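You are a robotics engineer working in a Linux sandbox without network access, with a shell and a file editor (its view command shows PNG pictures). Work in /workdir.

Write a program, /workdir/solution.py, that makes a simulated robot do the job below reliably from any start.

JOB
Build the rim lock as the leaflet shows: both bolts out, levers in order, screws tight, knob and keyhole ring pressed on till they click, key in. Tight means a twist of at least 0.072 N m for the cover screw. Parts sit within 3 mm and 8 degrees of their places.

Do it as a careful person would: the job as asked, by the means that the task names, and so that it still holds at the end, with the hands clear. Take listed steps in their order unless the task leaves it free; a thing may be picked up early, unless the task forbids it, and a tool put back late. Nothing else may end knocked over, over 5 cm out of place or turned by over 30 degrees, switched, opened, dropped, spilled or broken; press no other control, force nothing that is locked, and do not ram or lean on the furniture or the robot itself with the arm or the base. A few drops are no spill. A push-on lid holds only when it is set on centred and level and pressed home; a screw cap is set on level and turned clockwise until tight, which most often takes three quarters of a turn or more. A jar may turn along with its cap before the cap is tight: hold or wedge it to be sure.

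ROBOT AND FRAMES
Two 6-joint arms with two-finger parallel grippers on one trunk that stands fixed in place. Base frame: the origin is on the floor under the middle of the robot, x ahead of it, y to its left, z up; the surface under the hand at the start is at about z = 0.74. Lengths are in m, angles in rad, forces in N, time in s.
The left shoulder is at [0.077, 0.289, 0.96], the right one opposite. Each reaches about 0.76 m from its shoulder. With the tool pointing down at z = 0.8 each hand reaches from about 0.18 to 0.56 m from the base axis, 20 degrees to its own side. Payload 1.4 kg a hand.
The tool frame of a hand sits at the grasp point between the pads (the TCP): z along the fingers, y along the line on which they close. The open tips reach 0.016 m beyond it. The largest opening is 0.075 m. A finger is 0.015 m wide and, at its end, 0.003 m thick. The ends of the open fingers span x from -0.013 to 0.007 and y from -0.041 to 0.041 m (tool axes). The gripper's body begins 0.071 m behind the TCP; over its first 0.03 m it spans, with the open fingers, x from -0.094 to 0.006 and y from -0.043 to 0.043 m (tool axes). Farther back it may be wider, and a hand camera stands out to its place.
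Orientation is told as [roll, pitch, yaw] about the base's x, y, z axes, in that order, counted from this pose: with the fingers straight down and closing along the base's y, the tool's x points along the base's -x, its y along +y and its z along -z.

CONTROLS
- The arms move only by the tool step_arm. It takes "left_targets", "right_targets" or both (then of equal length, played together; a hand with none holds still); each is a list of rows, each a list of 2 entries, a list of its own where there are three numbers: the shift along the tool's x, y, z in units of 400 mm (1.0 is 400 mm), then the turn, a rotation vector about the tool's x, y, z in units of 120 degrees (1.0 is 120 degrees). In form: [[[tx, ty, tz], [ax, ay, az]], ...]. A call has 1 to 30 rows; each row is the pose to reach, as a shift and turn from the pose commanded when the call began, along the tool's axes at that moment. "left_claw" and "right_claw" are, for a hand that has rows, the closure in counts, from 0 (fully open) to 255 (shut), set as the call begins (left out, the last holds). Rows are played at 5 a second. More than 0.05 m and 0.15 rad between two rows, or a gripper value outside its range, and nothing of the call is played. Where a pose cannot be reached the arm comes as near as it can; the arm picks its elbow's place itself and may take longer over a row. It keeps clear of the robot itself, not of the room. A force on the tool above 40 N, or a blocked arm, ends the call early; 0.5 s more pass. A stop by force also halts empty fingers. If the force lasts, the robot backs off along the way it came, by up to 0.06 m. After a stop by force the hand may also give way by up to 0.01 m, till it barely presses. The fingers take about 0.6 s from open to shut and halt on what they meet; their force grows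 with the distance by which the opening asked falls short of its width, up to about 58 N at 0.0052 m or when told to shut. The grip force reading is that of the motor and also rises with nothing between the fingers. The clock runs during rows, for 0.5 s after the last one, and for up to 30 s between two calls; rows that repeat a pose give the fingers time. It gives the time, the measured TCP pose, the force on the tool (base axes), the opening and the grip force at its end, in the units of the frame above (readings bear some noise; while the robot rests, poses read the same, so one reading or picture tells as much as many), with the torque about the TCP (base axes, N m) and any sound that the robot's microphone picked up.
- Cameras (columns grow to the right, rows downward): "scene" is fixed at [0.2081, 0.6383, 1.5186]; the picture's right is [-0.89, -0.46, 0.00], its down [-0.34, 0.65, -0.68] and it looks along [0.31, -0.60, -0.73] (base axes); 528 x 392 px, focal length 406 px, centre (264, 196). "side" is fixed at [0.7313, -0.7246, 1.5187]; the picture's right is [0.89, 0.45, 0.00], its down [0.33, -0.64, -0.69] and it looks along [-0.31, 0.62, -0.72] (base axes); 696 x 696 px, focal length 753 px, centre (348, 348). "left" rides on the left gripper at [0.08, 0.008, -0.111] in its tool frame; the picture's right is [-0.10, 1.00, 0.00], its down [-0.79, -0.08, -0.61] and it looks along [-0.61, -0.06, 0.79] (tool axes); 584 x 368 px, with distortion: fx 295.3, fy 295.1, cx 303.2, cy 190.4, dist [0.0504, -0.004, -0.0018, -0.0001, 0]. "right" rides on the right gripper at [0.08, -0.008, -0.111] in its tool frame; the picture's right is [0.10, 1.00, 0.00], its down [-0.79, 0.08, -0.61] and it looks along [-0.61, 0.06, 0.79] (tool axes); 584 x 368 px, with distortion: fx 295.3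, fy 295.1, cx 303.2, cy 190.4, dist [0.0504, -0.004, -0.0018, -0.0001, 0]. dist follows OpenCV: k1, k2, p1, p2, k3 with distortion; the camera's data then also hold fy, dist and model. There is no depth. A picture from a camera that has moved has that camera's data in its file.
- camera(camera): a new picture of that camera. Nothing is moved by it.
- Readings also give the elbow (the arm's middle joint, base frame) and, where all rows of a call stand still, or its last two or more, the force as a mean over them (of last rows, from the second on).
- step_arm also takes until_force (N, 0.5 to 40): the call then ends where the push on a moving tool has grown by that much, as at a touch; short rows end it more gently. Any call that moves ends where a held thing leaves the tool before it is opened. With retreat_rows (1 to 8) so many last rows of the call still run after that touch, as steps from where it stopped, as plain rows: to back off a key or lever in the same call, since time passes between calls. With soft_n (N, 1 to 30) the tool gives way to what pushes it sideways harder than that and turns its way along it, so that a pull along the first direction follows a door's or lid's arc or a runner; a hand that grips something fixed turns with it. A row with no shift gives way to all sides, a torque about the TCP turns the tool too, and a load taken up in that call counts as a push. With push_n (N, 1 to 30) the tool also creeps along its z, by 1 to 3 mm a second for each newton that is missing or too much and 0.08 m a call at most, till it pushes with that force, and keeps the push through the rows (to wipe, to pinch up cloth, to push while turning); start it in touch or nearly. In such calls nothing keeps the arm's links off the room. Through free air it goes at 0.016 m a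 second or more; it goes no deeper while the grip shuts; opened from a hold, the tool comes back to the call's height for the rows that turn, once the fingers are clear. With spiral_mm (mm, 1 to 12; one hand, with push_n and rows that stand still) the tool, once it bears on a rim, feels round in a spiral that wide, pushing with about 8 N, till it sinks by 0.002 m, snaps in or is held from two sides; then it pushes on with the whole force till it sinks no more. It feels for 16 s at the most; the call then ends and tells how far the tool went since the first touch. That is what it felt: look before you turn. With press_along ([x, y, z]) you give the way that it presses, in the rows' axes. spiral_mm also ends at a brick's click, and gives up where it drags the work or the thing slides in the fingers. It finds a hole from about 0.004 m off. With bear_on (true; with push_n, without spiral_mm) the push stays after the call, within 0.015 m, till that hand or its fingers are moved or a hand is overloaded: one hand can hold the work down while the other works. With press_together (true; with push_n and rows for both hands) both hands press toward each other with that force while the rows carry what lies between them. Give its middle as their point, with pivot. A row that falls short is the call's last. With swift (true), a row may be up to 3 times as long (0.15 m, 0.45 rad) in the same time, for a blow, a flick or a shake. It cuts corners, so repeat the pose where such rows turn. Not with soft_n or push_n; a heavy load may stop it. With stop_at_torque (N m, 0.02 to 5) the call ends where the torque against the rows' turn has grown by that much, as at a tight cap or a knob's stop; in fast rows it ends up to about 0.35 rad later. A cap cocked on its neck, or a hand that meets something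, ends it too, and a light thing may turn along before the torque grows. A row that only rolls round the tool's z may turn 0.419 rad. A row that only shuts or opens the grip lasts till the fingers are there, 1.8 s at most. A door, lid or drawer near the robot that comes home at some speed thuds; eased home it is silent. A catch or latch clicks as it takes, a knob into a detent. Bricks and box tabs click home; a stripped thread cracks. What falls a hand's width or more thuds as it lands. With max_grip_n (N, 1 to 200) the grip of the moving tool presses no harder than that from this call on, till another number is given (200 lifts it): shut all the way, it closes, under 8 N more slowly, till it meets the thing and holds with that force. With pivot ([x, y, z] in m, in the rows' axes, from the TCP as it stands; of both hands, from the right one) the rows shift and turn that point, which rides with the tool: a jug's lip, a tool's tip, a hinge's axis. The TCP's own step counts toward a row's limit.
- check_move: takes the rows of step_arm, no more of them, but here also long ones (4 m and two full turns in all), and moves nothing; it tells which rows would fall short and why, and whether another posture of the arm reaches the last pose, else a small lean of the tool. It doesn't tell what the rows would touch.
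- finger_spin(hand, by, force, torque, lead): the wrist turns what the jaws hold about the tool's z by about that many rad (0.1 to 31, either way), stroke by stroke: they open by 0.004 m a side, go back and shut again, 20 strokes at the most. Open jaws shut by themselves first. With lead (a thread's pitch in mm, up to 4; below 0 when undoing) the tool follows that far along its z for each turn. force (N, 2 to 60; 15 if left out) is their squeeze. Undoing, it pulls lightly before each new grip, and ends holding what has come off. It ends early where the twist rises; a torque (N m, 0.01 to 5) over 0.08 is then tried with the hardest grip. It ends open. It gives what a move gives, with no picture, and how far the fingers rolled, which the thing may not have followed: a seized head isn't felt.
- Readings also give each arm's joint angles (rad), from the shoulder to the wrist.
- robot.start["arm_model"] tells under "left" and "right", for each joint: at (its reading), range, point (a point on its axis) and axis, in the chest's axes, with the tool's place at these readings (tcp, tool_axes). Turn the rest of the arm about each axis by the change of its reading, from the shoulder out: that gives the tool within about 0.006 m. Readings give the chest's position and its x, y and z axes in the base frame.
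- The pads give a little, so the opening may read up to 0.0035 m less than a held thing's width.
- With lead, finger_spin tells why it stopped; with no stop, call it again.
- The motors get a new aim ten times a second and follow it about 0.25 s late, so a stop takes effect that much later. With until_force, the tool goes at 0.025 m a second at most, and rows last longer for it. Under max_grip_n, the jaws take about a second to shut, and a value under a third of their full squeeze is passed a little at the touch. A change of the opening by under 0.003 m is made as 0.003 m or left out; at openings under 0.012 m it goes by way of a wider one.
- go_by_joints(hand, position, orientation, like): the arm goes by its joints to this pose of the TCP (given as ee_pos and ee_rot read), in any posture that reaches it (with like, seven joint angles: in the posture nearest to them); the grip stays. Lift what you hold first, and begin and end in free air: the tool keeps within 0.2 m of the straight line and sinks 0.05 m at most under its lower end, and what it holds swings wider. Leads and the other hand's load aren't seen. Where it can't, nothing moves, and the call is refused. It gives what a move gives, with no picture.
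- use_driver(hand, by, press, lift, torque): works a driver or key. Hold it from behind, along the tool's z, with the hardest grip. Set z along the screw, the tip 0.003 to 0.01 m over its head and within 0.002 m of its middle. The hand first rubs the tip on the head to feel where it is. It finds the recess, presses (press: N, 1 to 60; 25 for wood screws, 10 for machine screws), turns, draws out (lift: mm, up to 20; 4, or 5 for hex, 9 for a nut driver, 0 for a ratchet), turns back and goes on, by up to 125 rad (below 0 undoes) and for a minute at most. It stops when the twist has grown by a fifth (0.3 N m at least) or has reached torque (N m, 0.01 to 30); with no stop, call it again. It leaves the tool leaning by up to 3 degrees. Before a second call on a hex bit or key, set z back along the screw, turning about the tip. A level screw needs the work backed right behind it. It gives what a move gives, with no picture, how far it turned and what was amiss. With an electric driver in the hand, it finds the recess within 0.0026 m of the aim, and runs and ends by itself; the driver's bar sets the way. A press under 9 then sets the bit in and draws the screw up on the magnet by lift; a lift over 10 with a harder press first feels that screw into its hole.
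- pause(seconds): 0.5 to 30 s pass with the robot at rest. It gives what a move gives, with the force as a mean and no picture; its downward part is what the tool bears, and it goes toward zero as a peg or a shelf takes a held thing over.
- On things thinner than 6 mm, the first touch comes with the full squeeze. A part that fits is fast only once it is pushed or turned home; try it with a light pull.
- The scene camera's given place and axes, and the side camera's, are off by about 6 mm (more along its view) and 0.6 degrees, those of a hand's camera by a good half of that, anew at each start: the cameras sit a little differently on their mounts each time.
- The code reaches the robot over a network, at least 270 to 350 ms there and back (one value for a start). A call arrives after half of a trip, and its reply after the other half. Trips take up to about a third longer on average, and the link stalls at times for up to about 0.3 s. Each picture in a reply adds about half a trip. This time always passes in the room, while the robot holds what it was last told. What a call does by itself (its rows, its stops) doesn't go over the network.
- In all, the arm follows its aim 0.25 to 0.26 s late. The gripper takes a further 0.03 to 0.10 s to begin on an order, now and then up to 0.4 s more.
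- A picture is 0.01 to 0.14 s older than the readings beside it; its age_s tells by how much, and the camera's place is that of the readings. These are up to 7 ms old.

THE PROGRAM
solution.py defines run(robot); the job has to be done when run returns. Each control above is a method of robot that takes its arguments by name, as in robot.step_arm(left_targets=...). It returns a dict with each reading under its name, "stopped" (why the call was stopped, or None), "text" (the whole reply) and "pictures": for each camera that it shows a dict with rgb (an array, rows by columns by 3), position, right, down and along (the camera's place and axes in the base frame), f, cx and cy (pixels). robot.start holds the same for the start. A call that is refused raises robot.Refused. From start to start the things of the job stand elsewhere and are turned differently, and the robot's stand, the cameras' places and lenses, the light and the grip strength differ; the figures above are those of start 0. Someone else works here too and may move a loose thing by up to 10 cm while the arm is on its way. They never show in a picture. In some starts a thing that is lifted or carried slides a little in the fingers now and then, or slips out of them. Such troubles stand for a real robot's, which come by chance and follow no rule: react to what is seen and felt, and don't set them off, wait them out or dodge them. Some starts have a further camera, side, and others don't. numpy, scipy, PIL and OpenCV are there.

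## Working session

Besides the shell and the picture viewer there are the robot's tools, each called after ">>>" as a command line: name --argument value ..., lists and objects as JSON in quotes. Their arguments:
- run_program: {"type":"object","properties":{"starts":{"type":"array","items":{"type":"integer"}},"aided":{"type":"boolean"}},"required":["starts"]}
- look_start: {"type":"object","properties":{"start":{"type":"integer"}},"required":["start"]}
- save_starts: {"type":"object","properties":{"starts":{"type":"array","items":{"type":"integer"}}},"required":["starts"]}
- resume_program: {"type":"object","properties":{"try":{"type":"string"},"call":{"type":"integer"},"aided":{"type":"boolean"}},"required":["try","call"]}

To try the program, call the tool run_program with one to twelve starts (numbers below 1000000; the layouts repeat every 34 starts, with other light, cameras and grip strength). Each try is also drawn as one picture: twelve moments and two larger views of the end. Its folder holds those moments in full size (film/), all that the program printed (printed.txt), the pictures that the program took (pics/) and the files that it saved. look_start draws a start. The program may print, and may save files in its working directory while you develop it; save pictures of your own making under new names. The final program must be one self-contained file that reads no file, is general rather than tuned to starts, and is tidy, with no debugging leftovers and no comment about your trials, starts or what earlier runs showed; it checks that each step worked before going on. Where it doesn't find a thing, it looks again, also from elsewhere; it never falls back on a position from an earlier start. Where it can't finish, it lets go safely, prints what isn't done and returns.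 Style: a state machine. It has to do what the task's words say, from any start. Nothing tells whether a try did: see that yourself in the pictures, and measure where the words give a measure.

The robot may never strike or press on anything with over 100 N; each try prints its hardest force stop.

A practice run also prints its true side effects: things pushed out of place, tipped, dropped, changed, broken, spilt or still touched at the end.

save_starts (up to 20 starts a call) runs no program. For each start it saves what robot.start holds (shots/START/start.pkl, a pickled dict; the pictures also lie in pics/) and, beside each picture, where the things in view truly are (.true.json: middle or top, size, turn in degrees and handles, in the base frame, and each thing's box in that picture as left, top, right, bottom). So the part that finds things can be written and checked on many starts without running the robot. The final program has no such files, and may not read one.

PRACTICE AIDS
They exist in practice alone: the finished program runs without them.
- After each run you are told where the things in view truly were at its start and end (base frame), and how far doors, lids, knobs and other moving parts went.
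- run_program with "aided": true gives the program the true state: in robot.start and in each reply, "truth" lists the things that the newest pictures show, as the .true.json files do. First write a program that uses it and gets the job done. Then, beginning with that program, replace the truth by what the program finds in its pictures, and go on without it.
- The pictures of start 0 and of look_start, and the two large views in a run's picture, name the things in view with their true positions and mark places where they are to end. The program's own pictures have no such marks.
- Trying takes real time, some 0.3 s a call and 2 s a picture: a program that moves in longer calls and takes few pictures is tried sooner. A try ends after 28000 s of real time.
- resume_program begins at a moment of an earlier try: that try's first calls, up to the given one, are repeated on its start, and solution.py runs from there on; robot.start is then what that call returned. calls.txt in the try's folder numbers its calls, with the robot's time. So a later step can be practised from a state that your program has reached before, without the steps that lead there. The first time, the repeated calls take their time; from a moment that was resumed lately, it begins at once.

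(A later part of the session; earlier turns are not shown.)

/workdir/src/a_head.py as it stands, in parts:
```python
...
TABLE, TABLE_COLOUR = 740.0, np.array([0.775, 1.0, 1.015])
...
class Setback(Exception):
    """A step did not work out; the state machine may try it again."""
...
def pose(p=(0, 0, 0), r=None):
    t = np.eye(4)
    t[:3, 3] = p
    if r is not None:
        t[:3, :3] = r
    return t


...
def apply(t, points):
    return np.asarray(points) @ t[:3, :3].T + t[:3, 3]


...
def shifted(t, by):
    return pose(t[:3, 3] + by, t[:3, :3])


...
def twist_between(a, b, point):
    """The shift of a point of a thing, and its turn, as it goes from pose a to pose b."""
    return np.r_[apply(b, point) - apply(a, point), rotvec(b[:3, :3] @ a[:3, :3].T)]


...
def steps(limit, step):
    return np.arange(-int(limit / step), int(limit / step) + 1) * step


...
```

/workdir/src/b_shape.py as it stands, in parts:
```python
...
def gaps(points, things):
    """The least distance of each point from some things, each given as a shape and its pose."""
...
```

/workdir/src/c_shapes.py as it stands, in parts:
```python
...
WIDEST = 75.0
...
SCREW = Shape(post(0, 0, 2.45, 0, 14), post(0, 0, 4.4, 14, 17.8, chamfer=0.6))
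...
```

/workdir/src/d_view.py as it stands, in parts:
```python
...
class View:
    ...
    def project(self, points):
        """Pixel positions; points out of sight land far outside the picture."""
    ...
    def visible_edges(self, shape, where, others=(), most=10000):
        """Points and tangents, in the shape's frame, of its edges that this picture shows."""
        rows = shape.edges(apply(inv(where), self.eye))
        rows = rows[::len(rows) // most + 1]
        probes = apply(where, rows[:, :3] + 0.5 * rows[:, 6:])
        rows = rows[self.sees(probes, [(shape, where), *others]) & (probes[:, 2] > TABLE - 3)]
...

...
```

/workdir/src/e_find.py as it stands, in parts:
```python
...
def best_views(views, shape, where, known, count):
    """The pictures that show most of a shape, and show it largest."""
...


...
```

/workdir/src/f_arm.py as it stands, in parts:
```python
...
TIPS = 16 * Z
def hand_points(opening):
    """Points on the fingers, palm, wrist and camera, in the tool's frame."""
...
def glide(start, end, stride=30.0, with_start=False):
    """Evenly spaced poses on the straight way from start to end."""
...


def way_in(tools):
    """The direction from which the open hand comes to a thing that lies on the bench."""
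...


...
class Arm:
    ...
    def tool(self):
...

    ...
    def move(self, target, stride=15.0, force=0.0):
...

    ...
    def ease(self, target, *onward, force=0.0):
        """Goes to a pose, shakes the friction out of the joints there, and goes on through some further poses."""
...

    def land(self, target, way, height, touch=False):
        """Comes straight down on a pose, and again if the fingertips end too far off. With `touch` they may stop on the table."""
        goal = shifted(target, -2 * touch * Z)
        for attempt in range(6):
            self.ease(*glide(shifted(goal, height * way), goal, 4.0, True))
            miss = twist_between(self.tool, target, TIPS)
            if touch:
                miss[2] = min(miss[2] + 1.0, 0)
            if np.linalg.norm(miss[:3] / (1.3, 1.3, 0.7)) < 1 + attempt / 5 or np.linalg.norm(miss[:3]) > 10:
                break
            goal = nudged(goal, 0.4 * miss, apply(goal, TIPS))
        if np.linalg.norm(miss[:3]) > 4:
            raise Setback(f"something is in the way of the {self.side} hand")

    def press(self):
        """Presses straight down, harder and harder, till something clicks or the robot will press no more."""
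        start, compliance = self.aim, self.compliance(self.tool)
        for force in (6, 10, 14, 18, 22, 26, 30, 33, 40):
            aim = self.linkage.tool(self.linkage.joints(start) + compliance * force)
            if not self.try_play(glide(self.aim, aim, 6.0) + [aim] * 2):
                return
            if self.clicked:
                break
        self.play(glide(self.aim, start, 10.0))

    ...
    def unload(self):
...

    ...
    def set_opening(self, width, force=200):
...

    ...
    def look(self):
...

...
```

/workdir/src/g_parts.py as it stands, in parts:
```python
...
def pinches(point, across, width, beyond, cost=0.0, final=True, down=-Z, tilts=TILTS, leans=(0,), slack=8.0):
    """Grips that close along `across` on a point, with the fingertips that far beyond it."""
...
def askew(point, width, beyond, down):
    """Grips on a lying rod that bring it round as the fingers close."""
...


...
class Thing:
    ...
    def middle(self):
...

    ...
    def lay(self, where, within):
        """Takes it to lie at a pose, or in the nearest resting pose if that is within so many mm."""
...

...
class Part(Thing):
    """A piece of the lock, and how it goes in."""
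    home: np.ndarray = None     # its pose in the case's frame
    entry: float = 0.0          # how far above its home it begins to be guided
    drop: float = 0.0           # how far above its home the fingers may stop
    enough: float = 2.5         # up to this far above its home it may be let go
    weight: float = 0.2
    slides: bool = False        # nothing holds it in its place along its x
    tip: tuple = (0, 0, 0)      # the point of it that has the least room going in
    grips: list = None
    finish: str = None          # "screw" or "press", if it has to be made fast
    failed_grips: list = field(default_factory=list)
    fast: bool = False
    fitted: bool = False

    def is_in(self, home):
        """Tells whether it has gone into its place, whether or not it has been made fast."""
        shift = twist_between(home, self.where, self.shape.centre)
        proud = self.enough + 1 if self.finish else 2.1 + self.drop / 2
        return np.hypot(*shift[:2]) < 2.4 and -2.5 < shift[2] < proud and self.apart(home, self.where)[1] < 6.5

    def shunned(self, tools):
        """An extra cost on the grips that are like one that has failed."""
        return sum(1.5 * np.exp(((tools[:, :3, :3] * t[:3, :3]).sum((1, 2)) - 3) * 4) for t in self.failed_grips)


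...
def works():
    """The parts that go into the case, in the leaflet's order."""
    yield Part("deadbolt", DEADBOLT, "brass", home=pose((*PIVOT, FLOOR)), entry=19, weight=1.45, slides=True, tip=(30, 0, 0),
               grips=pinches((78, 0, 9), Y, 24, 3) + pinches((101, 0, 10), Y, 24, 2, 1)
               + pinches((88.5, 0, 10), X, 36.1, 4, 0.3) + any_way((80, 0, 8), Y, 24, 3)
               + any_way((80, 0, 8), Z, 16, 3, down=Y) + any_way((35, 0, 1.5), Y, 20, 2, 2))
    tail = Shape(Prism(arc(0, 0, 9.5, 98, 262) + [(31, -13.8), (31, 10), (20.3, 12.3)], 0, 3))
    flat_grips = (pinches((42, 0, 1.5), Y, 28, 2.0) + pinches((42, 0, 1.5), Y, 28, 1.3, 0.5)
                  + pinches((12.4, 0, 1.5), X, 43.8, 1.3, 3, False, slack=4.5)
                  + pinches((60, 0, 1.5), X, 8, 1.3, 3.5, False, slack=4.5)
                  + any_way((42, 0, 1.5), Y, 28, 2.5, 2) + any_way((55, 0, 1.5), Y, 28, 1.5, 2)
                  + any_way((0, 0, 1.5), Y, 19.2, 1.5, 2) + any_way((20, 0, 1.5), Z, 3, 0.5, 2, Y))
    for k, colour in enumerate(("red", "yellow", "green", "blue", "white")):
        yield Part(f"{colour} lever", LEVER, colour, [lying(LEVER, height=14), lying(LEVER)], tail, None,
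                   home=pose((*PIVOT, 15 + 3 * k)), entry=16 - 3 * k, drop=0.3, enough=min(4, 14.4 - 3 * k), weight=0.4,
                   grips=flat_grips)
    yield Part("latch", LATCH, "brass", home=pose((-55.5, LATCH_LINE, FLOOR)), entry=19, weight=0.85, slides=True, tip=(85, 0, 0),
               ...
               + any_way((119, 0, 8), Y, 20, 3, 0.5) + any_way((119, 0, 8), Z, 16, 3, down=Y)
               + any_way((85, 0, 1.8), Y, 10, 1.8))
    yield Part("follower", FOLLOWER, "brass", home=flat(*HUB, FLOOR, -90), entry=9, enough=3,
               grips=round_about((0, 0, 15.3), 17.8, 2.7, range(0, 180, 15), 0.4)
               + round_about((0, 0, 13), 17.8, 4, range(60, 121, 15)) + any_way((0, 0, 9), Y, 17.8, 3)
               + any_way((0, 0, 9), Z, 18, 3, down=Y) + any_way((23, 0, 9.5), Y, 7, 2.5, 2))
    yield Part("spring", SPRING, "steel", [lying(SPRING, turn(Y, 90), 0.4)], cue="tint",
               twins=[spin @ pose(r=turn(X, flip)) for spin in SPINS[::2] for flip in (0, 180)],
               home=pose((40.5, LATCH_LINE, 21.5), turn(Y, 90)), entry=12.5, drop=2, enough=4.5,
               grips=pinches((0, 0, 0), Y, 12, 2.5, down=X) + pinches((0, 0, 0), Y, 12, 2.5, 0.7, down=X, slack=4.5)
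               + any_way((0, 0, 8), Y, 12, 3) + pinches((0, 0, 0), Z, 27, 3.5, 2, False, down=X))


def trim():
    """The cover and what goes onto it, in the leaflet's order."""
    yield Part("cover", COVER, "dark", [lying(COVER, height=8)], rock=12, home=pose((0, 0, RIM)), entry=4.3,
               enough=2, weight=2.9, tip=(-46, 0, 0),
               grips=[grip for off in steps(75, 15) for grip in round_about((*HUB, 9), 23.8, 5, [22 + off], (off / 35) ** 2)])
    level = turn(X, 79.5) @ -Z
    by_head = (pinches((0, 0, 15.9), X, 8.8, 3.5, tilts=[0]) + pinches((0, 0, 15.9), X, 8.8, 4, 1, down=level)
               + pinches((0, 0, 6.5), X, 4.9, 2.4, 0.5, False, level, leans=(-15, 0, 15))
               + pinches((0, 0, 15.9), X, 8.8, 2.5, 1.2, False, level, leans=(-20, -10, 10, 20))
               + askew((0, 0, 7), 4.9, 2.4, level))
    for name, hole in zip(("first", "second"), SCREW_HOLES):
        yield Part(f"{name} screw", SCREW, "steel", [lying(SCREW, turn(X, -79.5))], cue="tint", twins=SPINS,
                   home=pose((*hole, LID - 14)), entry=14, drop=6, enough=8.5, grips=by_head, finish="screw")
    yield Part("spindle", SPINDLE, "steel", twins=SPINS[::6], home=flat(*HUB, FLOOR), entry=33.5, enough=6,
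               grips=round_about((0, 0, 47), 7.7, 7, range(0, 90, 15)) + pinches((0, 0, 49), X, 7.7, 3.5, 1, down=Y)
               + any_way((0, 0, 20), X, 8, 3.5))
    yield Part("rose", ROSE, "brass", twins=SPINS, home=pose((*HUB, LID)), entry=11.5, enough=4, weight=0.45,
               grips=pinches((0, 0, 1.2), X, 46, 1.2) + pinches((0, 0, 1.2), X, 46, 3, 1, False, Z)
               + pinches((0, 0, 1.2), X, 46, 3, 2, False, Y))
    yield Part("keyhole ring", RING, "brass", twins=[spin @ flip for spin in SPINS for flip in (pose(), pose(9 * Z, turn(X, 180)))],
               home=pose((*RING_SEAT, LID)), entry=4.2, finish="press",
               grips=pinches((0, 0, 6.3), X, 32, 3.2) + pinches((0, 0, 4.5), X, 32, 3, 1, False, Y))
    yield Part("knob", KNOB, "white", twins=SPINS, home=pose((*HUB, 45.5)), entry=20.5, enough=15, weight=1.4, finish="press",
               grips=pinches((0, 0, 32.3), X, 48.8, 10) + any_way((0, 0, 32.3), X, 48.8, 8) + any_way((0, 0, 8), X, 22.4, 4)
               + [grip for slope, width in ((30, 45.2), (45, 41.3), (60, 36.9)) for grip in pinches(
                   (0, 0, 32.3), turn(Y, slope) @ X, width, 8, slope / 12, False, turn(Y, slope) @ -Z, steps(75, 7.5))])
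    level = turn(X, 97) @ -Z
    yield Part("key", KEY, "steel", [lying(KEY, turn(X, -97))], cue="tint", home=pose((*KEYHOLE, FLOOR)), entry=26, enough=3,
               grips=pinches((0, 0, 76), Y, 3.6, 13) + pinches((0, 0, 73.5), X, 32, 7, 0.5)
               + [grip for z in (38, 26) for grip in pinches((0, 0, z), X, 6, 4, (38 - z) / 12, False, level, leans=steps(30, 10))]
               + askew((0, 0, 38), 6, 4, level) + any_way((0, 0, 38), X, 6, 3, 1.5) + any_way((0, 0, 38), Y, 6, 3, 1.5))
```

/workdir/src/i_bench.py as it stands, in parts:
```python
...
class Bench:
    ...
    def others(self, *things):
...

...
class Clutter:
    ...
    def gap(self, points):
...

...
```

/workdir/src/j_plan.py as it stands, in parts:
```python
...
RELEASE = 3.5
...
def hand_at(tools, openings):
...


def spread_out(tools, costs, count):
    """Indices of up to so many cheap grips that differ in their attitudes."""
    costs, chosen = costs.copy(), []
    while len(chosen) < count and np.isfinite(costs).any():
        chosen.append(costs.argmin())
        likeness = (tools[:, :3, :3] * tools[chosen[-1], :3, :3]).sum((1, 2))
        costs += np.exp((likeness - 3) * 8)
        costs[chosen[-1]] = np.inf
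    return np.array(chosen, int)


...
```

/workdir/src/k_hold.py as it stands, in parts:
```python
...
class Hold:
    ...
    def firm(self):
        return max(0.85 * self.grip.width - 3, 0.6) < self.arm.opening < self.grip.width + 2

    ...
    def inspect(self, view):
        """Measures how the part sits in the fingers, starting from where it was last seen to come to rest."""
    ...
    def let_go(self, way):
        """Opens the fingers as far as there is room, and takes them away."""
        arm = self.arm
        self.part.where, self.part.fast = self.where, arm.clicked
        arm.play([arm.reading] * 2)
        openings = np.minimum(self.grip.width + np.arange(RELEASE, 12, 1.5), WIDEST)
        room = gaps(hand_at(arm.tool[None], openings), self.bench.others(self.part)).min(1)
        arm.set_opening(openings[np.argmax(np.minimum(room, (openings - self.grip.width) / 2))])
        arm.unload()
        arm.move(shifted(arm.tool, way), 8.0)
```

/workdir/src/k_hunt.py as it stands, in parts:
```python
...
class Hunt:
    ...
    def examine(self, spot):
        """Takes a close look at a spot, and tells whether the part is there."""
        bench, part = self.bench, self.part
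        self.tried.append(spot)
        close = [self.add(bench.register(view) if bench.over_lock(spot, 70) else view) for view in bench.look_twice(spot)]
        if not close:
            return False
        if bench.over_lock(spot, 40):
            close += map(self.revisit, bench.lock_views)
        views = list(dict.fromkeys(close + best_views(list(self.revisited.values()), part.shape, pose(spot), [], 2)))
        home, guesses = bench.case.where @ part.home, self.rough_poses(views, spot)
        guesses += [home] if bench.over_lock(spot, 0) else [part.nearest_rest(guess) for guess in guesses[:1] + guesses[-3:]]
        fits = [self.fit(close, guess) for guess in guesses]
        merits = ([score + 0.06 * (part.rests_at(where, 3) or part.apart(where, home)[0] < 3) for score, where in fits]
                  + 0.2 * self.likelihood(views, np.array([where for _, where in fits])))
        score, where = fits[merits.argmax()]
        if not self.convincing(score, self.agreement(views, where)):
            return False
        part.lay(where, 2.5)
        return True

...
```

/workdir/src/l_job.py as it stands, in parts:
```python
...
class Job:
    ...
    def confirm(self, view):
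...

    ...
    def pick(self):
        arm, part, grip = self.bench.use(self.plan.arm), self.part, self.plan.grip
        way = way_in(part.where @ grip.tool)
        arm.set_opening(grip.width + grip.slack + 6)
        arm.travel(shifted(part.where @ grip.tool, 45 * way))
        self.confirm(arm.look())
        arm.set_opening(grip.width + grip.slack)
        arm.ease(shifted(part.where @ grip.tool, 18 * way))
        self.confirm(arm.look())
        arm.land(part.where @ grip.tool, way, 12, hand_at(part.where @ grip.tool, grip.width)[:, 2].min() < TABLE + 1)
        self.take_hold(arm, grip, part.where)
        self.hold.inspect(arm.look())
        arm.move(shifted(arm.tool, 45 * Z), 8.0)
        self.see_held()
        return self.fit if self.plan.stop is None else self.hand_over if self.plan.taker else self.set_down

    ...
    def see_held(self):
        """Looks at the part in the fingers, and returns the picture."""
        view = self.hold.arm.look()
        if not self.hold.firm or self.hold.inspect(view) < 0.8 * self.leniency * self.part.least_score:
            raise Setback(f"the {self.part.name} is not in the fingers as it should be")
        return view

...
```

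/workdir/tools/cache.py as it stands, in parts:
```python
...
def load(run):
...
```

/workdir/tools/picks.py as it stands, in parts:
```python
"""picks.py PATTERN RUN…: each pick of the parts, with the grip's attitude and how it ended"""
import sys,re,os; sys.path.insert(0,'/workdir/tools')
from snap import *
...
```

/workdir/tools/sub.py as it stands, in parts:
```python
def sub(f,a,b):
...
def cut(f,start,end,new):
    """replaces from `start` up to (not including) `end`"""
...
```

```bash
cd /workdir; cat > /tmp/e1.py <<'EOF'
import sys; sys.path.insert(0,'/workdir/tools')
from sub import *
cut('f_arm.py','    def land(self','    def press(self','''    def land(self, target, way, height):
        """Comes straight down on a pose, and again if the fingertips end too far off. They may stop short on the table."""
        short = max(TABLE + 1.3 - apply(target, hand_points(self.opening))[:, 2].min(), 0)
        lead = np.zeros(3)
        for attempt in range(6):
            goal = shifted(target, lead - min(2 * short, 2) * Z)
            self.ease(*glide(shifted(goal, height * way), goal, 4.0, True))
            miss = twist_between(self.tool, target, TIPS)[:3]
            miss[2] = min(miss[2] + short, 0) if short else miss[2]
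            harmless = 0.4 * (miss @ target[:3, 1]) * target[:3, 1]
            if np.linalg.norm((miss - harmless) / (1.3, 1.3, 0.8)) < 1 + attempt / 5 or np.linalg.norm(miss) > 10:
                break
            lead = np.clip(lead + 0.4 * miss, -1.5, 1.5)
        if np.linalg.norm(miss) > 4:
            raise Setback(f"something is in the way of the {self.side} hand")

''')
sub('j_plan.py','''def spread_out(''','''def roomiest_opening(tool, width, least, things):
    """The opening, at least so much over a part's width, that leaves the fingers most room from it and from other things."""
    openings = np.minimum(width + np.arange(least, 17, 1.5), WIDEST)
    points = hand_at(tool[None], openings)
    dip = np.maximum(TABLE + 0.5 - points[..., 2].min(1), 0)
    return openings[np.min([gaps(points, things).min(1), (openings - width) / 2, 9 - 3 * dip], axis=0).argmax()]


def spread_out(''')
cut('k_hold.py','        openings = np.minimum(self.grip.width','        arm.unload()\n        arm.move(shifted(arm.tool, way)','''        arm.set_opening(roomiest_opening(arm.tool, self.grip.width, RELEASE, self.bench.others(self.part)))
''')
sub('l_job.py','''        way = way_in(part.where @ grip.tool)
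        arm.set_opening(grip.width + grip.slack + 6)
''','''        way = way_in(part.where @ grip.tool)
        opening = roomiest_opening(part.where @ grip.tool, grip.width, grip.slack, self.bench.others())
        arm.set_opening(max(opening, grip.width + 14))
''')
sub('l_job.py','''        arm.set_opening(grip.width + grip.slack)
        arm.ease(shifted(part.where @ grip.tool, 18 * way))
        self.confirm(arm.look())
        arm.land(part.where @ grip.tool, way, 12, hand_at(part.where @ grip.tool, grip.width)[:, 2].min() < TABLE + 1)
''','''        if opening < grip.width + 11:
            arm.set_opening(opening)
        arm.ease(shifted(part.where @ grip.tool, 18 * way))
        self.confirm(arm.look())
        arm.land(part.where @ grip.tool, way, 12)
''')
sub('l_job.py','arm.set_opening(max(opening, grip.width + 14))','arm.set_opening(opening if opening >= grip.width + 11 else grip.width + 14)')
sub('g_parts.py','X, 43.8, 1.3, 3, False','X, 43.8, 1.3, 6, False')
# screws
sub('g_parts.py','''               + pinches((0, 0, 6.5), X, 4.9, 2.4, 0.5, False, level, leans=(-15, 0, 15))
               + pinches((0, 0, 15.9), X, 8.8, 2.5, 1.2, False, level, leans=(-20, -10, 10, 20))
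               + askew((0, 0, 7), 4.9, 2.4, level))''','''               + pinches((0, 0, 15.9), X, 8.8, 3.2, 1.2, False, level, leans=steps(20, 10))
               + askew((0, 0, 15.9), 8.8, 3.2, level)
               + pinches((0, 0, 8.9), np.cross(level, X), 17.8, 2.4, 3, False, level, steps(45, 15), (-15, 0, 15)))''')
sub('k_hold.py','max(0.85 * self.grip.width - 3, 0.6)','max(0.85 * self.grip.width - 4.3, 0.6)')
sub('l_job.py','''        view = self.hold.arm.look()
        if not self.hold.firm or self.hold.inspect(view) < 0.8 * self.leniency * self.part.least_score:
''','''        view, hidden = self.hold.arm.look(), self.part.shape.radius < 20 and not self.hold.grip.final
        if not self.hold.firm or self.hold.inspect(view) < (0 if hidden else 0.8 * self.leniency ** 3 * self.part.least_score):
''')
sub('k_hunt.py','''        part.lay(where, 2.5)
''','''        skin = apply(where, part.shape.skin)
        alone = gaps(skin, bench.others(part)).min() > 4 and bench.clutter.gap(skin).min() > 2
        part.lay(where, 6 if alone else 2.5)
''')
# proud
sub('g_parts.py','''    weight: float = 0.2
''','''    proud: float = 2.2          # up to this far above its home it counts as being in, if not yet fast
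    weight: float = 0.2
''')
sub('g_parts.py','''        proud = self.enough + 1 if self.finish else 2.1 + self.drop / 2
        return np.hypot(*shift[:2]) < 2.4 and -2.5 < shift[2] < proud and''','''        return np.hypot(*shift[:2]) < 2.4 and -2.5 < shift[2] < self.proud and''')
sub('g_parts.py','drop=2, enough=4.5,','drop=2, enough=4.5, proud=5.7,')
sub('g_parts.py','drop=6, enough=8.5,','drop=6, enough=8.5, proud=9.5,')
sub('g_parts.py','entry=4.2, finish="press"','entry=4.2, proud=3.5, finish="press"')
sub('g_parts.py','enough=15, weight=1.4, finish="press",\n               grips=','enough=15, proud=16, weight=1.4,\n               finish="press", grips=')
EOF
python3 /tmp/e1.py; sed -n '/yield Part("knob"/,+6p' src/g_parts.py; python3 - <<'EOF'
import pickle, numpy as np
D=pickle.load(open('/tmp/steel1.pkl','rb'))+pickle.load(open('/tmp/steel2.pkl','rb'))
print(len(D), len({d['run'] for d in D}))
for tag in ('wide','all'):
  for name in ('key','spring','first screw'):
    S=[d for d in D if d['tag']==tag and d['name']==name and d['err']>=0]
    T=[d for d in S if d['err']<8]; F=[d for d in S if d['err']>14 and d['overlap']<0.15]
    print(tag,name,len(T),len(F))
    for k,f in (('suit',lambda d:d['suit']),('inside',lambda d:d['inside']),('around',lambda d:d['around']),('joint',lambda d:d['joint']),('tint',lambda d:np.mean(d['tint'])),('shade',lambda d:np.mean(d['shade'])),('maxshade',lambda d:np.max(d['shade'])),('maxtint',lambda d:np.max(d['tint']))):
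        print('   %-8s true'%k,np.round(np.percentile([f(d) for d in T],[0,5,25,50,75]),2),'false',np.round(np.percentile([f(d) for d in F],[50,75,95,100]),2) if F else '')
EOF
```

```text
    yield Part("knob", KNOB, "white", twins=SPINS, home=pose((*HUB, 45.5)), entry=20.5, enough=15, proud=16, weight=1.4,
               finish="press", grips=pinches((0, 0, 32.3), X, 48.8, 10) + any_way((0, 0, 32.3), X, 48.8, 8) + any_way((0, 0, 8), X, 22.4, 4)
               + [grip for slope, width in ((30, 45.2), (45, 41.3), (60, 36.9)) for grip in pinches(
                   (0, 0, 32.3), turn(Y, slope) @ X, width, 8, slope / 12, False, turn(Y, slope) @ -Z, steps(75, 7.5))])
    level = turn(X, 97) @ -Z
    yield Part("key", KEY, "steel", [lying(KEY, turn(X, -97))], cue="tint", home=pose((*KEYHOLE, FLOOR)), entry=26, enough=3,
               grips=pinches((0, 0, 76), Y, 3.6, 13) + pinches((0, 0, 73.5), X, 32, 7, 0.5)
1081 27
wide key 27 127
   suit     true [0.33 0.41 0.58 0.67 0.73] false [0.29 0.33 0.4  0.47]
   inside   true [0.19 0.21 0.3  0.43 0.58] false [-0.1   0.48  0.73  0.93]
   around   true [0.47 0.52 0.87 0.89 0.92] false [0.77 0.89 0.93 0.99]
   joint    true [0.38 0.41 0.47 0.49 0.52] false [0.17 0.23 0.36 0.54]
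   tint     true [0.4  0.44 0.49 0.51 0.54] false [0.18 0.24 0.36 0.54]
   shade    true [0.4  0.43 0.47 0.5  0.53] false [0.21 0.27 0.37 0.45]
   maxshade true [0.47 0.48 0.53 0.55 0.56] false [0.23 0.3  0.45 0.5 ]
   maxtint  true [0.43 0.45 0.53 0.55 0.57] false [0.2  0.28 0.44 0.55]
wide spring 26 154
   suit     true [0.36 0.46 0.55 0.62 0.67] false [0.4  0.45 0.56 0.61]
   inside   true [-0.02  0.02  0.17  0.28  0.45] false [0.3  0.69 0.93 0.98]
   around   true [0.61 0.75 0.85 0.94 0.98] false [0.61 0.77 1.   1.  ]
   joint    true [0.22 0.23 0.26 0.28 0.32] false [0.15 0.19 0.29 0.36]
   tint     true [0.22 0.23 0.25 0.27 0.31] false [0.16 0.2  0.3  0.36]
   shade    true [0.23 0.25 0.3  0.36 0.43] false [0.15 0.22 0.35 0.5 ]
   maxshade true [0.23 0.27 0.37 0.4  0.48] false [0.18 0.27 0.41 0.55]
   maxtint  true [0.25 0.26 0.28 0.31 0.38] false [0.18 0.23 0.35 0.42]
wide first screw 51 138
   suit     true [0.44 0.49 0.54 0.63 0.66] false [0.5  0.55 0.65 0.73]
   inside   true [-0.03  0.01  0.14  0.28  0.36] false [0.42 0.62 0.87 0.94]
   around   true [0.47 0.84 0.97 0.98 0.99] false [0.66 0.93 0.95 0.97]
   joint    true [0.14 0.19 0.27 0.3  0.34] false [0.12 0.21 0.27 0.3 ]
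   tint     true [0.14 0.2  0.27 0.32 0.34] false [0.12 0.23 0.27 0.29]
   shade    true [0.15 0.22 0.31 0.35 0.37] false [0.13 0.2  0.3  0.35]
   maxshade true [0.23 0.26 0.34 0.38 0.43] false [0.14 0.22 0.32 0.39]
   maxtint  true [0.16 0.24 0.31 0.35 0.37] false [0.14 0.24 0.3  0.38]
all key 27 137
   suit     true [0.3  0.37 0.53 0.6  0.67] false [0.27 0.3  0.39 0.46]
   inside   true [0.09 0.11 0.21 0.3  0.46] false [-0.17  0.41  0.69  0.93]
   around   true [0.46 0.56 0.84 0.88 0.89] false [0.79 0.89 0.95 0.98]
   joint    true [0.31 0.33 0.4  0.44 0.51] false [0.17 0.21 0.32 0.44]
   tint     true [0.4  0.41 0.46 0.49 0.52] false [0.18 0.22 0.34 0.42]
   shade    true [0.37 0.38 0.42 0.45 0.49] false [0.2  0.25 0.33 0.42]
   maxshade true [0.39 0.43 0.47 0.5  0.55] false [0.22 0.29 0.41 0.55]
   maxtint  true [0.43 0.44 0.5  0.53 0.57] false [0.21 0.25 0.37 0.55]
all spring 26 158
   suit     true [0.43 0.49 0.56 0.61 0.68] false [0.39 0.43 0.53 0.61]
   inside   true [-0.01  0.05  0.23  0.32  0.47] false [0.26 0.68 0.92 0.97]
   around   true [0.53 0.64 0.89 0.93 0.98] false [0.6  0.78 1.   1.  ]
   joint    true [0.17 0.2  0.23 0.33 0.38] false [0.12 0.19 0.26 0.39]
   tint     true [0.17 0.2  0.24 0.34 0.38] false [0.12 0.19 0.28 0.35]
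   shade    true [0.31 0.32 0.4  0.47 0.55] false [0.13 0.21 0.31 0.45]
   maxshade true [0.37 0.39 0.5  0.54 0.69] false [0.16 0.26 0.38 0.56]
   maxtint  true [0.18 0.23 0.31 0.41 0.52] false [0.16 0.23 0.36 0.4 ]
all first screw 52 137
   suit     true [0.41 0.46 0.53 0.59 0.64] false [0.49 0.52 0.64 0.71]
   inside   true [-0.13  0.01  0.11  0.24  0.34] false [0.33 0.6  0.84 0.97]
   around   true [0.43 0.58 0.97 0.98 0.99] false [0.66 0.92 0.94 0.97]
   joint    true [0.16 0.19 0.24 0.29 0.32] false [0.12 0.19 0.27 0.31]
   tint     true [0.15 0.19 0.25 0.29 0.33] false [0.12 0.2  0.26 0.29]
   shade    true [0.21 0.25 0.31 0.35 0.4 ] false [0.12 0.18 0.27 0.34]
   maxshade true [0.25 0.29 0.35 0.4  0.45] false [0.14 0.22 0.32 0.39]
   maxtint  true [0.2  0.22 0.3  0.34 0.37] false [0.15 0.23 0.29 0.38]
```

```bash
cd /workdir; python3 - <<'EOF'
import pickle, numpy as np, itertools
D=pickle.load(open('/tmp/steel1.pkl','rb'))+pickle.load(open('/tmp/steel2.pkl','rb'))
def F1(d): return d['joint']*d['suit']
def F2(d): return (np.mean(d['tint'])+np.mean(d['shade']))/2*d['suit']
def F3(d): return np.mean(d['shade'])*d['suit']
def F4(d): return (np.mean(d['tint'])+np.mean(d['shade']))/2*d['suit']*min(1,d['around']/0.8)
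for tag in ('wide','all'):
  for name in ('key','spring','first screw'):
    S=[d for d in D if d['tag']==tag and d['name']==name and d['err']>=0]
    for f in (F1,F2,F3,F4):
        m=[]
        for run in sorted({d['run'] for d in S}):
            T=sorted([f(d) for d in S if d['run']==run and d['err']<8]); F=[f(d) for d in S if d['run']==run and d['err']>14 and d['overlap']<0.15]
            if T: m.append(min(T)/max(F+[0.01]))
        print(tag,name,f.__name__,np.round(sorted(m)[:7],2))
for name in ('key','spring','first screw'):
    S=[d for d in D if d['tag']=='all' and d['name']==name and d['err']>=0 and d['overlap']<0.15]
    print(name)
    for d in sorted([d for d in S if d['err']>14],key=lambda d:-F2(d))[:9]+sorted([d for d in S if d['err']<8],key=F2)[:5]:
        print('  ',d['run'],d['at'],'err %.0f suit %.2f in %.2f ar %.2f joint %.2f'%(d['err'],d['suit'],d['inside'],d['around'],d['joint']),np.round(d['tint'],2),np.round(d['shade'],2),np.round(d['dist']),'F2 %.3f'%F2(d))
EOF
```

```text
wide key F1 [1.29 1.63 1.83 1.89 1.98 2.07 2.13]
wide key F2 [1.41 1.66 1.97 2.01 2.22 2.25 2.31]
wide key F3 [1.42 1.8  2.   2.12 2.26 2.43 2.48]
wide key F4 [0.83 1.03 1.93 1.97 2.19 2.31 2.59]
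wide spring F1 [0.69 0.95 0.99 1.07 1.13 1.15 1.26]
wide spring F2 [0.94 0.96 1.16 1.29 1.37 1.37 1.43]
wide spring F3 [0.88 0.91 1.3  1.32 1.44 1.45 1.48]
wide spring F4 [0.9  1.16 1.43 1.56 1.62 1.63 1.77]
wide first screw F1 [0.6  0.74 0.76 0.81 0.85 0.87 1.07]
wide first screw F2 [0.68 0.74 0.76 0.81 0.95 0.98 1.16]
wide first screw F3 [0.72 0.79 0.8  0.93 0.98 1.   1.03]
wide first screw F4 [0.68 0.76 0.98 0.99 1.01 1.05 1.06]
all key F1 [0.97 1.42 1.64 1.65 1.83 1.98 2.03]
all key F2 [1.02 1.69 1.82 1.93 1.95 1.97 2.14]
all key F3 [1.   1.81 1.91 1.94 2.   2.04 2.13]
all key F4 [0.59 1.25 1.85 1.97 1.99 2.14 2.2 ]
all spring F1 [0.92 1.12 1.14 1.23 1.42 1.53 1.65]
all spring F2 [1.39 1.67 1.67 1.76 1.77 1.82 1.94]
all spring F3 [1.55 1.82 1.82 1.91 1.95 2.01 2.03]
all spring F4 [1.6  2.06 2.08 2.2  2.61 2.71 2.77]
all first screw F1 [0.53 0.55 0.56 0.57 0.75 0.82 0.88]
all first screw F2 [0.65 0.78 0.78 0.83 0.83 0.9  0.98]
all first screw F3 [0.61 0.83 0.93 0.98 0.98 1.   1.06]
all first screw F4 [0.41 0.83 0.87 0.9  1.04 1.12 1.13]
key
   036_start110 [ 544. -410.] err 765 suit 0.42 in -0.01 ar 0.85 joint 0.37 [0.34 0.35 0.55] [0.21 0.31 0.47] [358. 365. 352.] F2 0.155
   035_start30 [ 617. -464.] err 789 suit 0.41 in 0.08 ar 0.73 joint 0.29 [0.33 0.34 0.45] [0.27 0.33 0.42] [374. 399. 547.] F2 0.145
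   035_start28 [ 594. -514.] err 693 suit 0.46 in 0.20 ar 0.72 joint 0.28 [0.31 0.26 0.4 ] [0.24 0.25 0.4 ] [407. 385. 649.] F2 0.143
   035_start18 [ 577. -615.] err 716 suit 0.37 in 0.02 ar 0.72 joint 0.40 [0.34 0.54 0.28] [0.32 0.5  0.34] [386. 432. 608.] F2 0.143
   036_start105 [ 443. -597.] err 542 suit 0.35 in 0.04 ar 0.66 joint 0.44 [0.51 0.38 0.36] [0.44 0.4  0.35] [444. 678. 726.] F2 0.141
   036_start109 [ 551. -560.] err 457 suit 0.45 in 0.09 ar 0.81 joint 0.27 [0.27] [0.28] [329.] F2 0.124
   036_start102 [509. 316.] err 60 suit 0.31 in -0.08 ar 0.70 joint 0.35 [0.33 0.36 0.34] [0.41 0.42 0.44] [326. 354. 390.] F2 0.119
   040_start119 [ 475. -563.] err 830 suit 0.39 in 0.04 ar 0.73 joint 0.36 [0.36] [0.25] [340.] F2 0.118
   035_start23 [ 727. -432.] err 508 suit 0.45 in 0.01 ar 0.89 joint 0.22 [0.29 0.26 0.28] [0.24 0.21 0.3 ] [370. 678. 727.] F2 0.118
   040_start119 [318. 251.] err 1 suit 0.49 in 0.09 ar 0.88 joint 0.41 [0.43 0.4  0.37] [0.43 0.37 0.46] [228. 230. 219.] F2 0.200
   040_start116 [228.  46.] err 2 suit 0.52 in 0.18 ar 0.86 joint 0.38 [0.44 0.38 0.42] [0.34 0.47 0.38] [229. 234. 271.] F2 0.213
   044_start119 [318. 250.] err 1 suit 0.48 in 0.09 ar 0.87 joint 0.38 [0.44 0.41 0.52] [0.42 0.38 0.52] [226. 229. 346.] F2 0.216
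   040_start122 [469. 379.] err 4 suit 0.45 in 0.23 ar 0.67 joint 0.44 [0.47 0.55 0.5 ] [0.46 0.56 0.47] [226. 231. 338.] F2 0.225
   036_start104 [380. 189.] err 2 suit 0.50 in 0.18 ar 0.82 joint 0.41 [0.51 0.47 0.53] [0.38 0.48 0.55] [354. 409. 445.] F2 0.244
spring
   040_start119 [ 471. -332.] err 113 suit 0.47 in 0.85 ar 0.10 joint 0.26 [0.32 0.39 0.34] [0.28 0.33 0.31] [335. 326. 343.] F2 0.155
   044_start130 [603. 597.] err 1038 suit 0.39 in 0.65 ar 0.13 joint 0.35 [0.35] [0.38] [436.] F2 0.142
   036_start109 [ 559. -558.] err 527 suit 0.44 in 0.01 ar 0.86 joint 0.22 [0.22] [0.42] [326.] F2 0.140
   040_start122 [ 766. -554.] err 735 suit 0.37 in 0.80 ar -0.05 joint 0.28 [0.38 0.18 0.26] [0.56 0.24 0.55] [420. 422. 426.] F2 0.135
   040_start119 [ 480. -336.] err 115 suit 0.47 in 0.87 ar 0.08 joint 0.17 [0.21 0.36 0.29] [0.23 0.35 0.22] [332. 342. 330.] F2 0.131
   035_start28 [ 618. -507.] err 126 suit 0.57 in 0.45 ar 0.70 joint 0.21 [0.18 0.2  0.22] [0.3  0.2  0.28] [380. 408. 628.] F2 0.131
   040_start119 [ 351. -382.] err 217 suit 0.49 in 0.88 ar 0.09 joint 0.29 [0.26 0.23 0.36] [0.2  0.22 0.31] [385. 383. 390.] F2 0.129
   035_start30 [ 638. -458.] err 295 suit 0.50 in 0.20 ar 0.80 joint 0.20 [0.15 0.21 0.27] [0.32 0.27 0.26] [372. 403. 552.] F2 0.124
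   044_start126 [416. 594.] err 716 suit 0.43 in 0.70 ar 0.15 joint 0.30 [0.22 0.36 0.25] [0.26 0.41 0.24] [491. 524. 821.] F2 0.123
   035_start23 [ 426. -216.] err 1 suit 0.58 in 0.23 ar 0.94 joint 0.20 [0.21 0.2  0.26] [0.39 0.39 0.32] [361. 379. 432.] F2 0.172
   040_start116 [ 373. -213.] err 0 suit 0.62 in 0.34 ar 0.89 joint 0.25 [0.28 0.31 0.16] [0.39 0.39 0.2 ] [233. 232. 337.] F2 0.178
   036_start105 [ 267. -196.] err 2 suit 0.50 in 0.04 ar 0.97 joint 0.26 [0.34 0.34 0.26] [0.53 0.27 0.4 ] [258. 215. 351.] F2 0.180
   035_start28 [ 513. -439.] err 2 suit 0.62 in 0.32 ar 0.92 joint 0.22 [0.26 0.27 0.13] [0.4  0.35 0.35] [357. 356. 483.] F2 0.182
   036_start104 [ 248. -125.] err 2 suit 0.52 in 0.51 ar 0.53 joint 0.22 [0.17 0.21 0.32] [0.51 0.61 0.43] [308. 252. 318.] F2 0.195
first screw
   036_start110 [ 577. -412.] err 697 suit 0.66 in 0.64 ar 0.69 joint 0.30 [0.25 0.27 0.3 ] [0.31 0.38 0.3 ] [348. 355. 364.] F2 0.201
   040_start123 [490. 261.] err 267 suit 0.64 in 0.30 ar 0.99 joint 0.28 [0.4  0.25 0.2 ] [0.35 0.33 0.29] [230. 232. 286.] F2 0.194
   035_start21 [493. 261.] err 269 suit 0.63 in 0.29 ar 0.97 joint 0.25 [0.25 0.22 0.38] [0.3  0.28 0.39] [330. 346. 584.] F2 0.191
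   035_start28 [ 621. -510.] err 467 suit 0.64 in 0.73 ar 0.55 joint 0.29 [0.22 0.27 0.35] [0.27 0.23 0.35] [381. 411. 632.] F2 0.180
   036_start104 [ 525. -428.] err 578 suit 0.59 in 0.47 ar 0.72 joint 0.30 [0.33 0.29 0.26] [0.31 0.3  0.3 ] [327. 330. 336.] F2 0.177
   044_start119 [ 513. -559.] err 662 suit 0.58 in 0.34 ar 0.82 joint 0.27 [0.26 0.25 0.27] [0.33 0.34 0.34] [232. 235. 238.] F2 0.172
   040_start119 [ 498. -562.] err 669 suit 0.64 in 0.59 ar 0.70 joint 0.24 [0.24] [0.25] [334.] F2 0.156
   040_start119 [ 505. -225.] err 338 suit 0.71 in 0.88 ar 0.54 joint 0.20 [0.27 0.23 0.14] [0.21 0.32 0.14] [285. 291. 345.] F2 0.155
   036_start109 [ 565. -563.] err 742 suit 0.68 in 0.55 ar 0.80 joint 0.21 [0.21] [0.23] [328.] F2 0.148
   035_start18 [ 477. -108.] err 2 suit 0.42 in 0.39 ar 0.45 joint 0.19 [0.23 0.23 0.11] [0.34 0.18 0.15] [275. 324. 337.] F2 0.088
   044_start130 [497. 334.] err 2 suit 0.51 in 0.03 ar 0.99 joint 0.18 [0.21 0.17 0.22] [0.18 0.25 0.2 ] [232. 234. 245.] F2 0.105
   035_start30 [482. 357.] err 1 suit 0.48 in -0.03 ar 0.99 joint 0.19 [0.22 0.12 0.23] [0.3  0.34 0.19] [328. 335. 466.] F2 0.111
   044_start120 [ 475. -108.] err 1 suit 0.43 in 0.41 ar 0.45 joint 0.27 [0.3  0.3  0.23] [0.21 0.29 0.27] [230. 230. 268.] F2 0.116
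   040_start120 [ 476. -107.] err 1 suit 0.50 in 0.56 ar 0.43 joint 0.27 [0.28 0.21 0.27] [0.26 0.19 0.27] [231. 232. 233.] F2 0.124
```

```bash
cd /workdir; cat tools/finder.py tools/cache.py tools/cands.py; cd tools; cat > /tmp/v.py <<'EOF'
import sys; sys.path.insert(0,'/workdir/tools')
from finder import *
tiles=[]
for run,at in (('044_start119',(513,-559)),('036_start110',(577,-412)),('035_start28',(621,-510)),('036_start104',(525,-428)),('040_start119',(505,-225)),('036_start109',(565,-563)),('040_start123',(490,261)),('044_start130',(497,334))):
    B=load(run); p=np.array([*at,TABLE+3]); v=best_views(B.views,SCREW,pose(p),[],1)[0]
    img=np.ascontiguousarray(v.rgb.copy()); d=B.driver
    print(run,at,'driver',None if d.where is None else (d.middle.round(),apply(d.where,(0,0,207)).round()))
    if d.where is not None:
        pts,_=v.visible_edges(d.shape,d.where)
        for u in v.project(apply(d.where,pts))[::6]: cv2.circle(img,tuple(np.rint(u).astype(int)),0,(255,0,0),-1)
    u=np.rint(v.project(p)).astype(int); big=cv2.copyMakeBorder(img,60,60,60,60,0)[u[1]:u[1]+120,u[0]:u[0]+120]
    tiles.append(cv2.resize(big,None,fx=3,fy=3,interpolation=cv2.INTER_CUBIC))
cv2.imwrite('/tmp/a.png',np.vstack([np.hstack(tiles[:4]),np.hstack(tiles[4:])])[...,::-1])
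EOF
rm -f /tmp/a.png; OMP_NUM_THREADS=1 timeout 500 python3 /tmp/v.py
```

```text
"""finder.py RUN…: candidates for the small parts, against the truth"""
import sys; sys.path.insert(0,'/workdir/tools')
from cache import *
TN={'deadbolt':'brass deadbolt','latch':'bevelled brass bolt','follower':'brass follower','spring':'latch spring','cover':'black lock cover','first screw':'cover screw','second screw':'cover screw','spindle':'square spindle','rose':'brass knob rose','keyhole ring':'keyhole','knob':'white china knob','key':'long bit key'}
def truths(run,B):
    T=truth(int(run.split('start')[1])%34); P={}
    for p in B.parts: P[p.name]=[np.array(t['centre'])*1000 for t in T if TN.get(p.name,p.name.replace(' lever',' lock lever')) in t['name']]
    pairs=[(P[p.name][0],apply(B.old[p.name],p.shape.centre)) for p in B.parts if len(P[p.name])==1 and B.old[p.name] is not None]
    a,b=(np.array([complex(*x[k][:2]) for x in pairs]) for k in(0,1)); ok=abs(b-a-np.median((b-a).real)-1j*np.median((b-a).imag))<15
    c=np.polyfit(a[ok],b[ok],1); f=lambda p:(lambda z:np.array([z.real,z.imag]))(np.polyval(c,complex(*p[:2])))
    return {k:[f(p) for p in v] for k,v in P.items()},[t['name'] for t in T]
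if __name__=='__main__':
    for run in RUNS:
        B=load(run); P,N=truths(run,B)
        print(run,{k:('?' if not P[k] else None if B.old[k] is None else round(min(np.linalg.norm(B.named[k].middle[:2]-p) for p in P[k]))) for k in P if 'lever' not in k}, set(N)-set(TN.values())-{n for n in N if 'lever' in n})
"""calibrated survey views of a run, for working on the finder offline"""
import sys; sys.path.insert(0,'/workdir/tools')
from resurvey import *
def snaps(run): return sorted(int(os.path.basename(f)[:-4]) for f in glob.glob(f'/workdir/runs/{run}/snap/*.pkl'))
def load(run):
    for c in snaps(run):
        d=pickle.load(open(f'/workdir/runs/{run}/snap/{c}.pkl','rb'))
        if d['clutter']: break
    r=R(); r.start=d['start']=pickle.load(open(f'/workdir/runs/{run}/snap/0.pkl','rb'))['start']
    for s in('left','right'): r.start['pictures'][s]['rgb']=cv2.imread(f'/workdir/runs/{run}/pics/000_{s}.png')[:,:,::-1].copy()
    B=Job(r).bench
    nominal={a.side:a.mount.copy() for a in B.arms}; A={a.side:a for a in B.arms}
    for a,v in zip(B.arms,d['arms']): a.mount,a.errors=v['mount'],v['errors']
    last=min(r['vid'] for r in d['refs']['lock_views']); bench=[r['vid'] for r in d['refs']['bench_views']]
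    calls={f:c for c,f in __import__('picfile')._map(run).items()}
    for p in pictures(run):
        p['call']=calls[p['file']]
        if p['call']>=last: break
        a=A[p['side']]; p['rgb']=cv2.imread(p['file'])[:,:,::-1].copy()
        rd=camera_pose(p)@inv(nominal[a.side]); q=a.linkage.joints(rd)[0]; a.play_taken=np.clip(a.play_taken+a.swing-q,-a.PLAY,a.PLAY); a.swing=q
        v=View(p); v.arm,v.reading,v.shapes,v.vid=a,nudged(rd,np.r_[0,0,0,Z*a.play_taken],a.linkage.base),hand_shapes(75),p['call']; a.place(v); B.views.append(v)
    B.bench_views=[v for v in B.views if v.vid in bench]; B.old={k:t['where'] for k,t in d['things'].items()}
    for t in B.things: t.where=B.old.get(t.name)
    return B
RUNS=['035_start18','035_start21','035_start23','035_start28','035_start30','036_start102','036_start104','036_start105','036_start109','036_start110','036_start113']
if __name__=='__main__':
    for run in RUNS: B=load(run); print(run,len(B.views),len(B.bench_views),[k for k,w in B.old.items() if w is None])
"""cands.py RUN [names]: the finder's candidates in a run's survey views (all of them), against the truth"""
import sys; sys.path.insert(0,'/workdir/tools')
from finder import *
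run=sys.argv[1]; B=load(run); P,N=truths(run,B)
for name in sys.argv[2:]:
    p=B.named[name]; old=p.where; p.where=None
    if 'screw' in name: B.named['first screw'].where=B.named['second screw'].where=None
    for tag,views in (('wide',B.bench_views),('all',B.views)):
        S=B.sightings(p,views)
        print(name,tag,'chosen',old is not None and apply(old,p.shape.centre)[:2].round(),'true',np.round(P[name]),[(round(l,2),*apply(w,p.shape.centre)[:2].round()) for l,w in S])
    p.where=old
044_start119 (513, -559) driver None
036_start110 (577, -412) driver None
035_start28 (621, -510) driver None
036_start104 (525, -428) driver None
040_start119 (505, -225) driver None
036_start109 (565, -563) driver None
040_start123 (490, 261) driver None
044_start130 (497, 334) driver (array([ 544., -518.,  755.]), array([ 645., -503.,  751.]))
```

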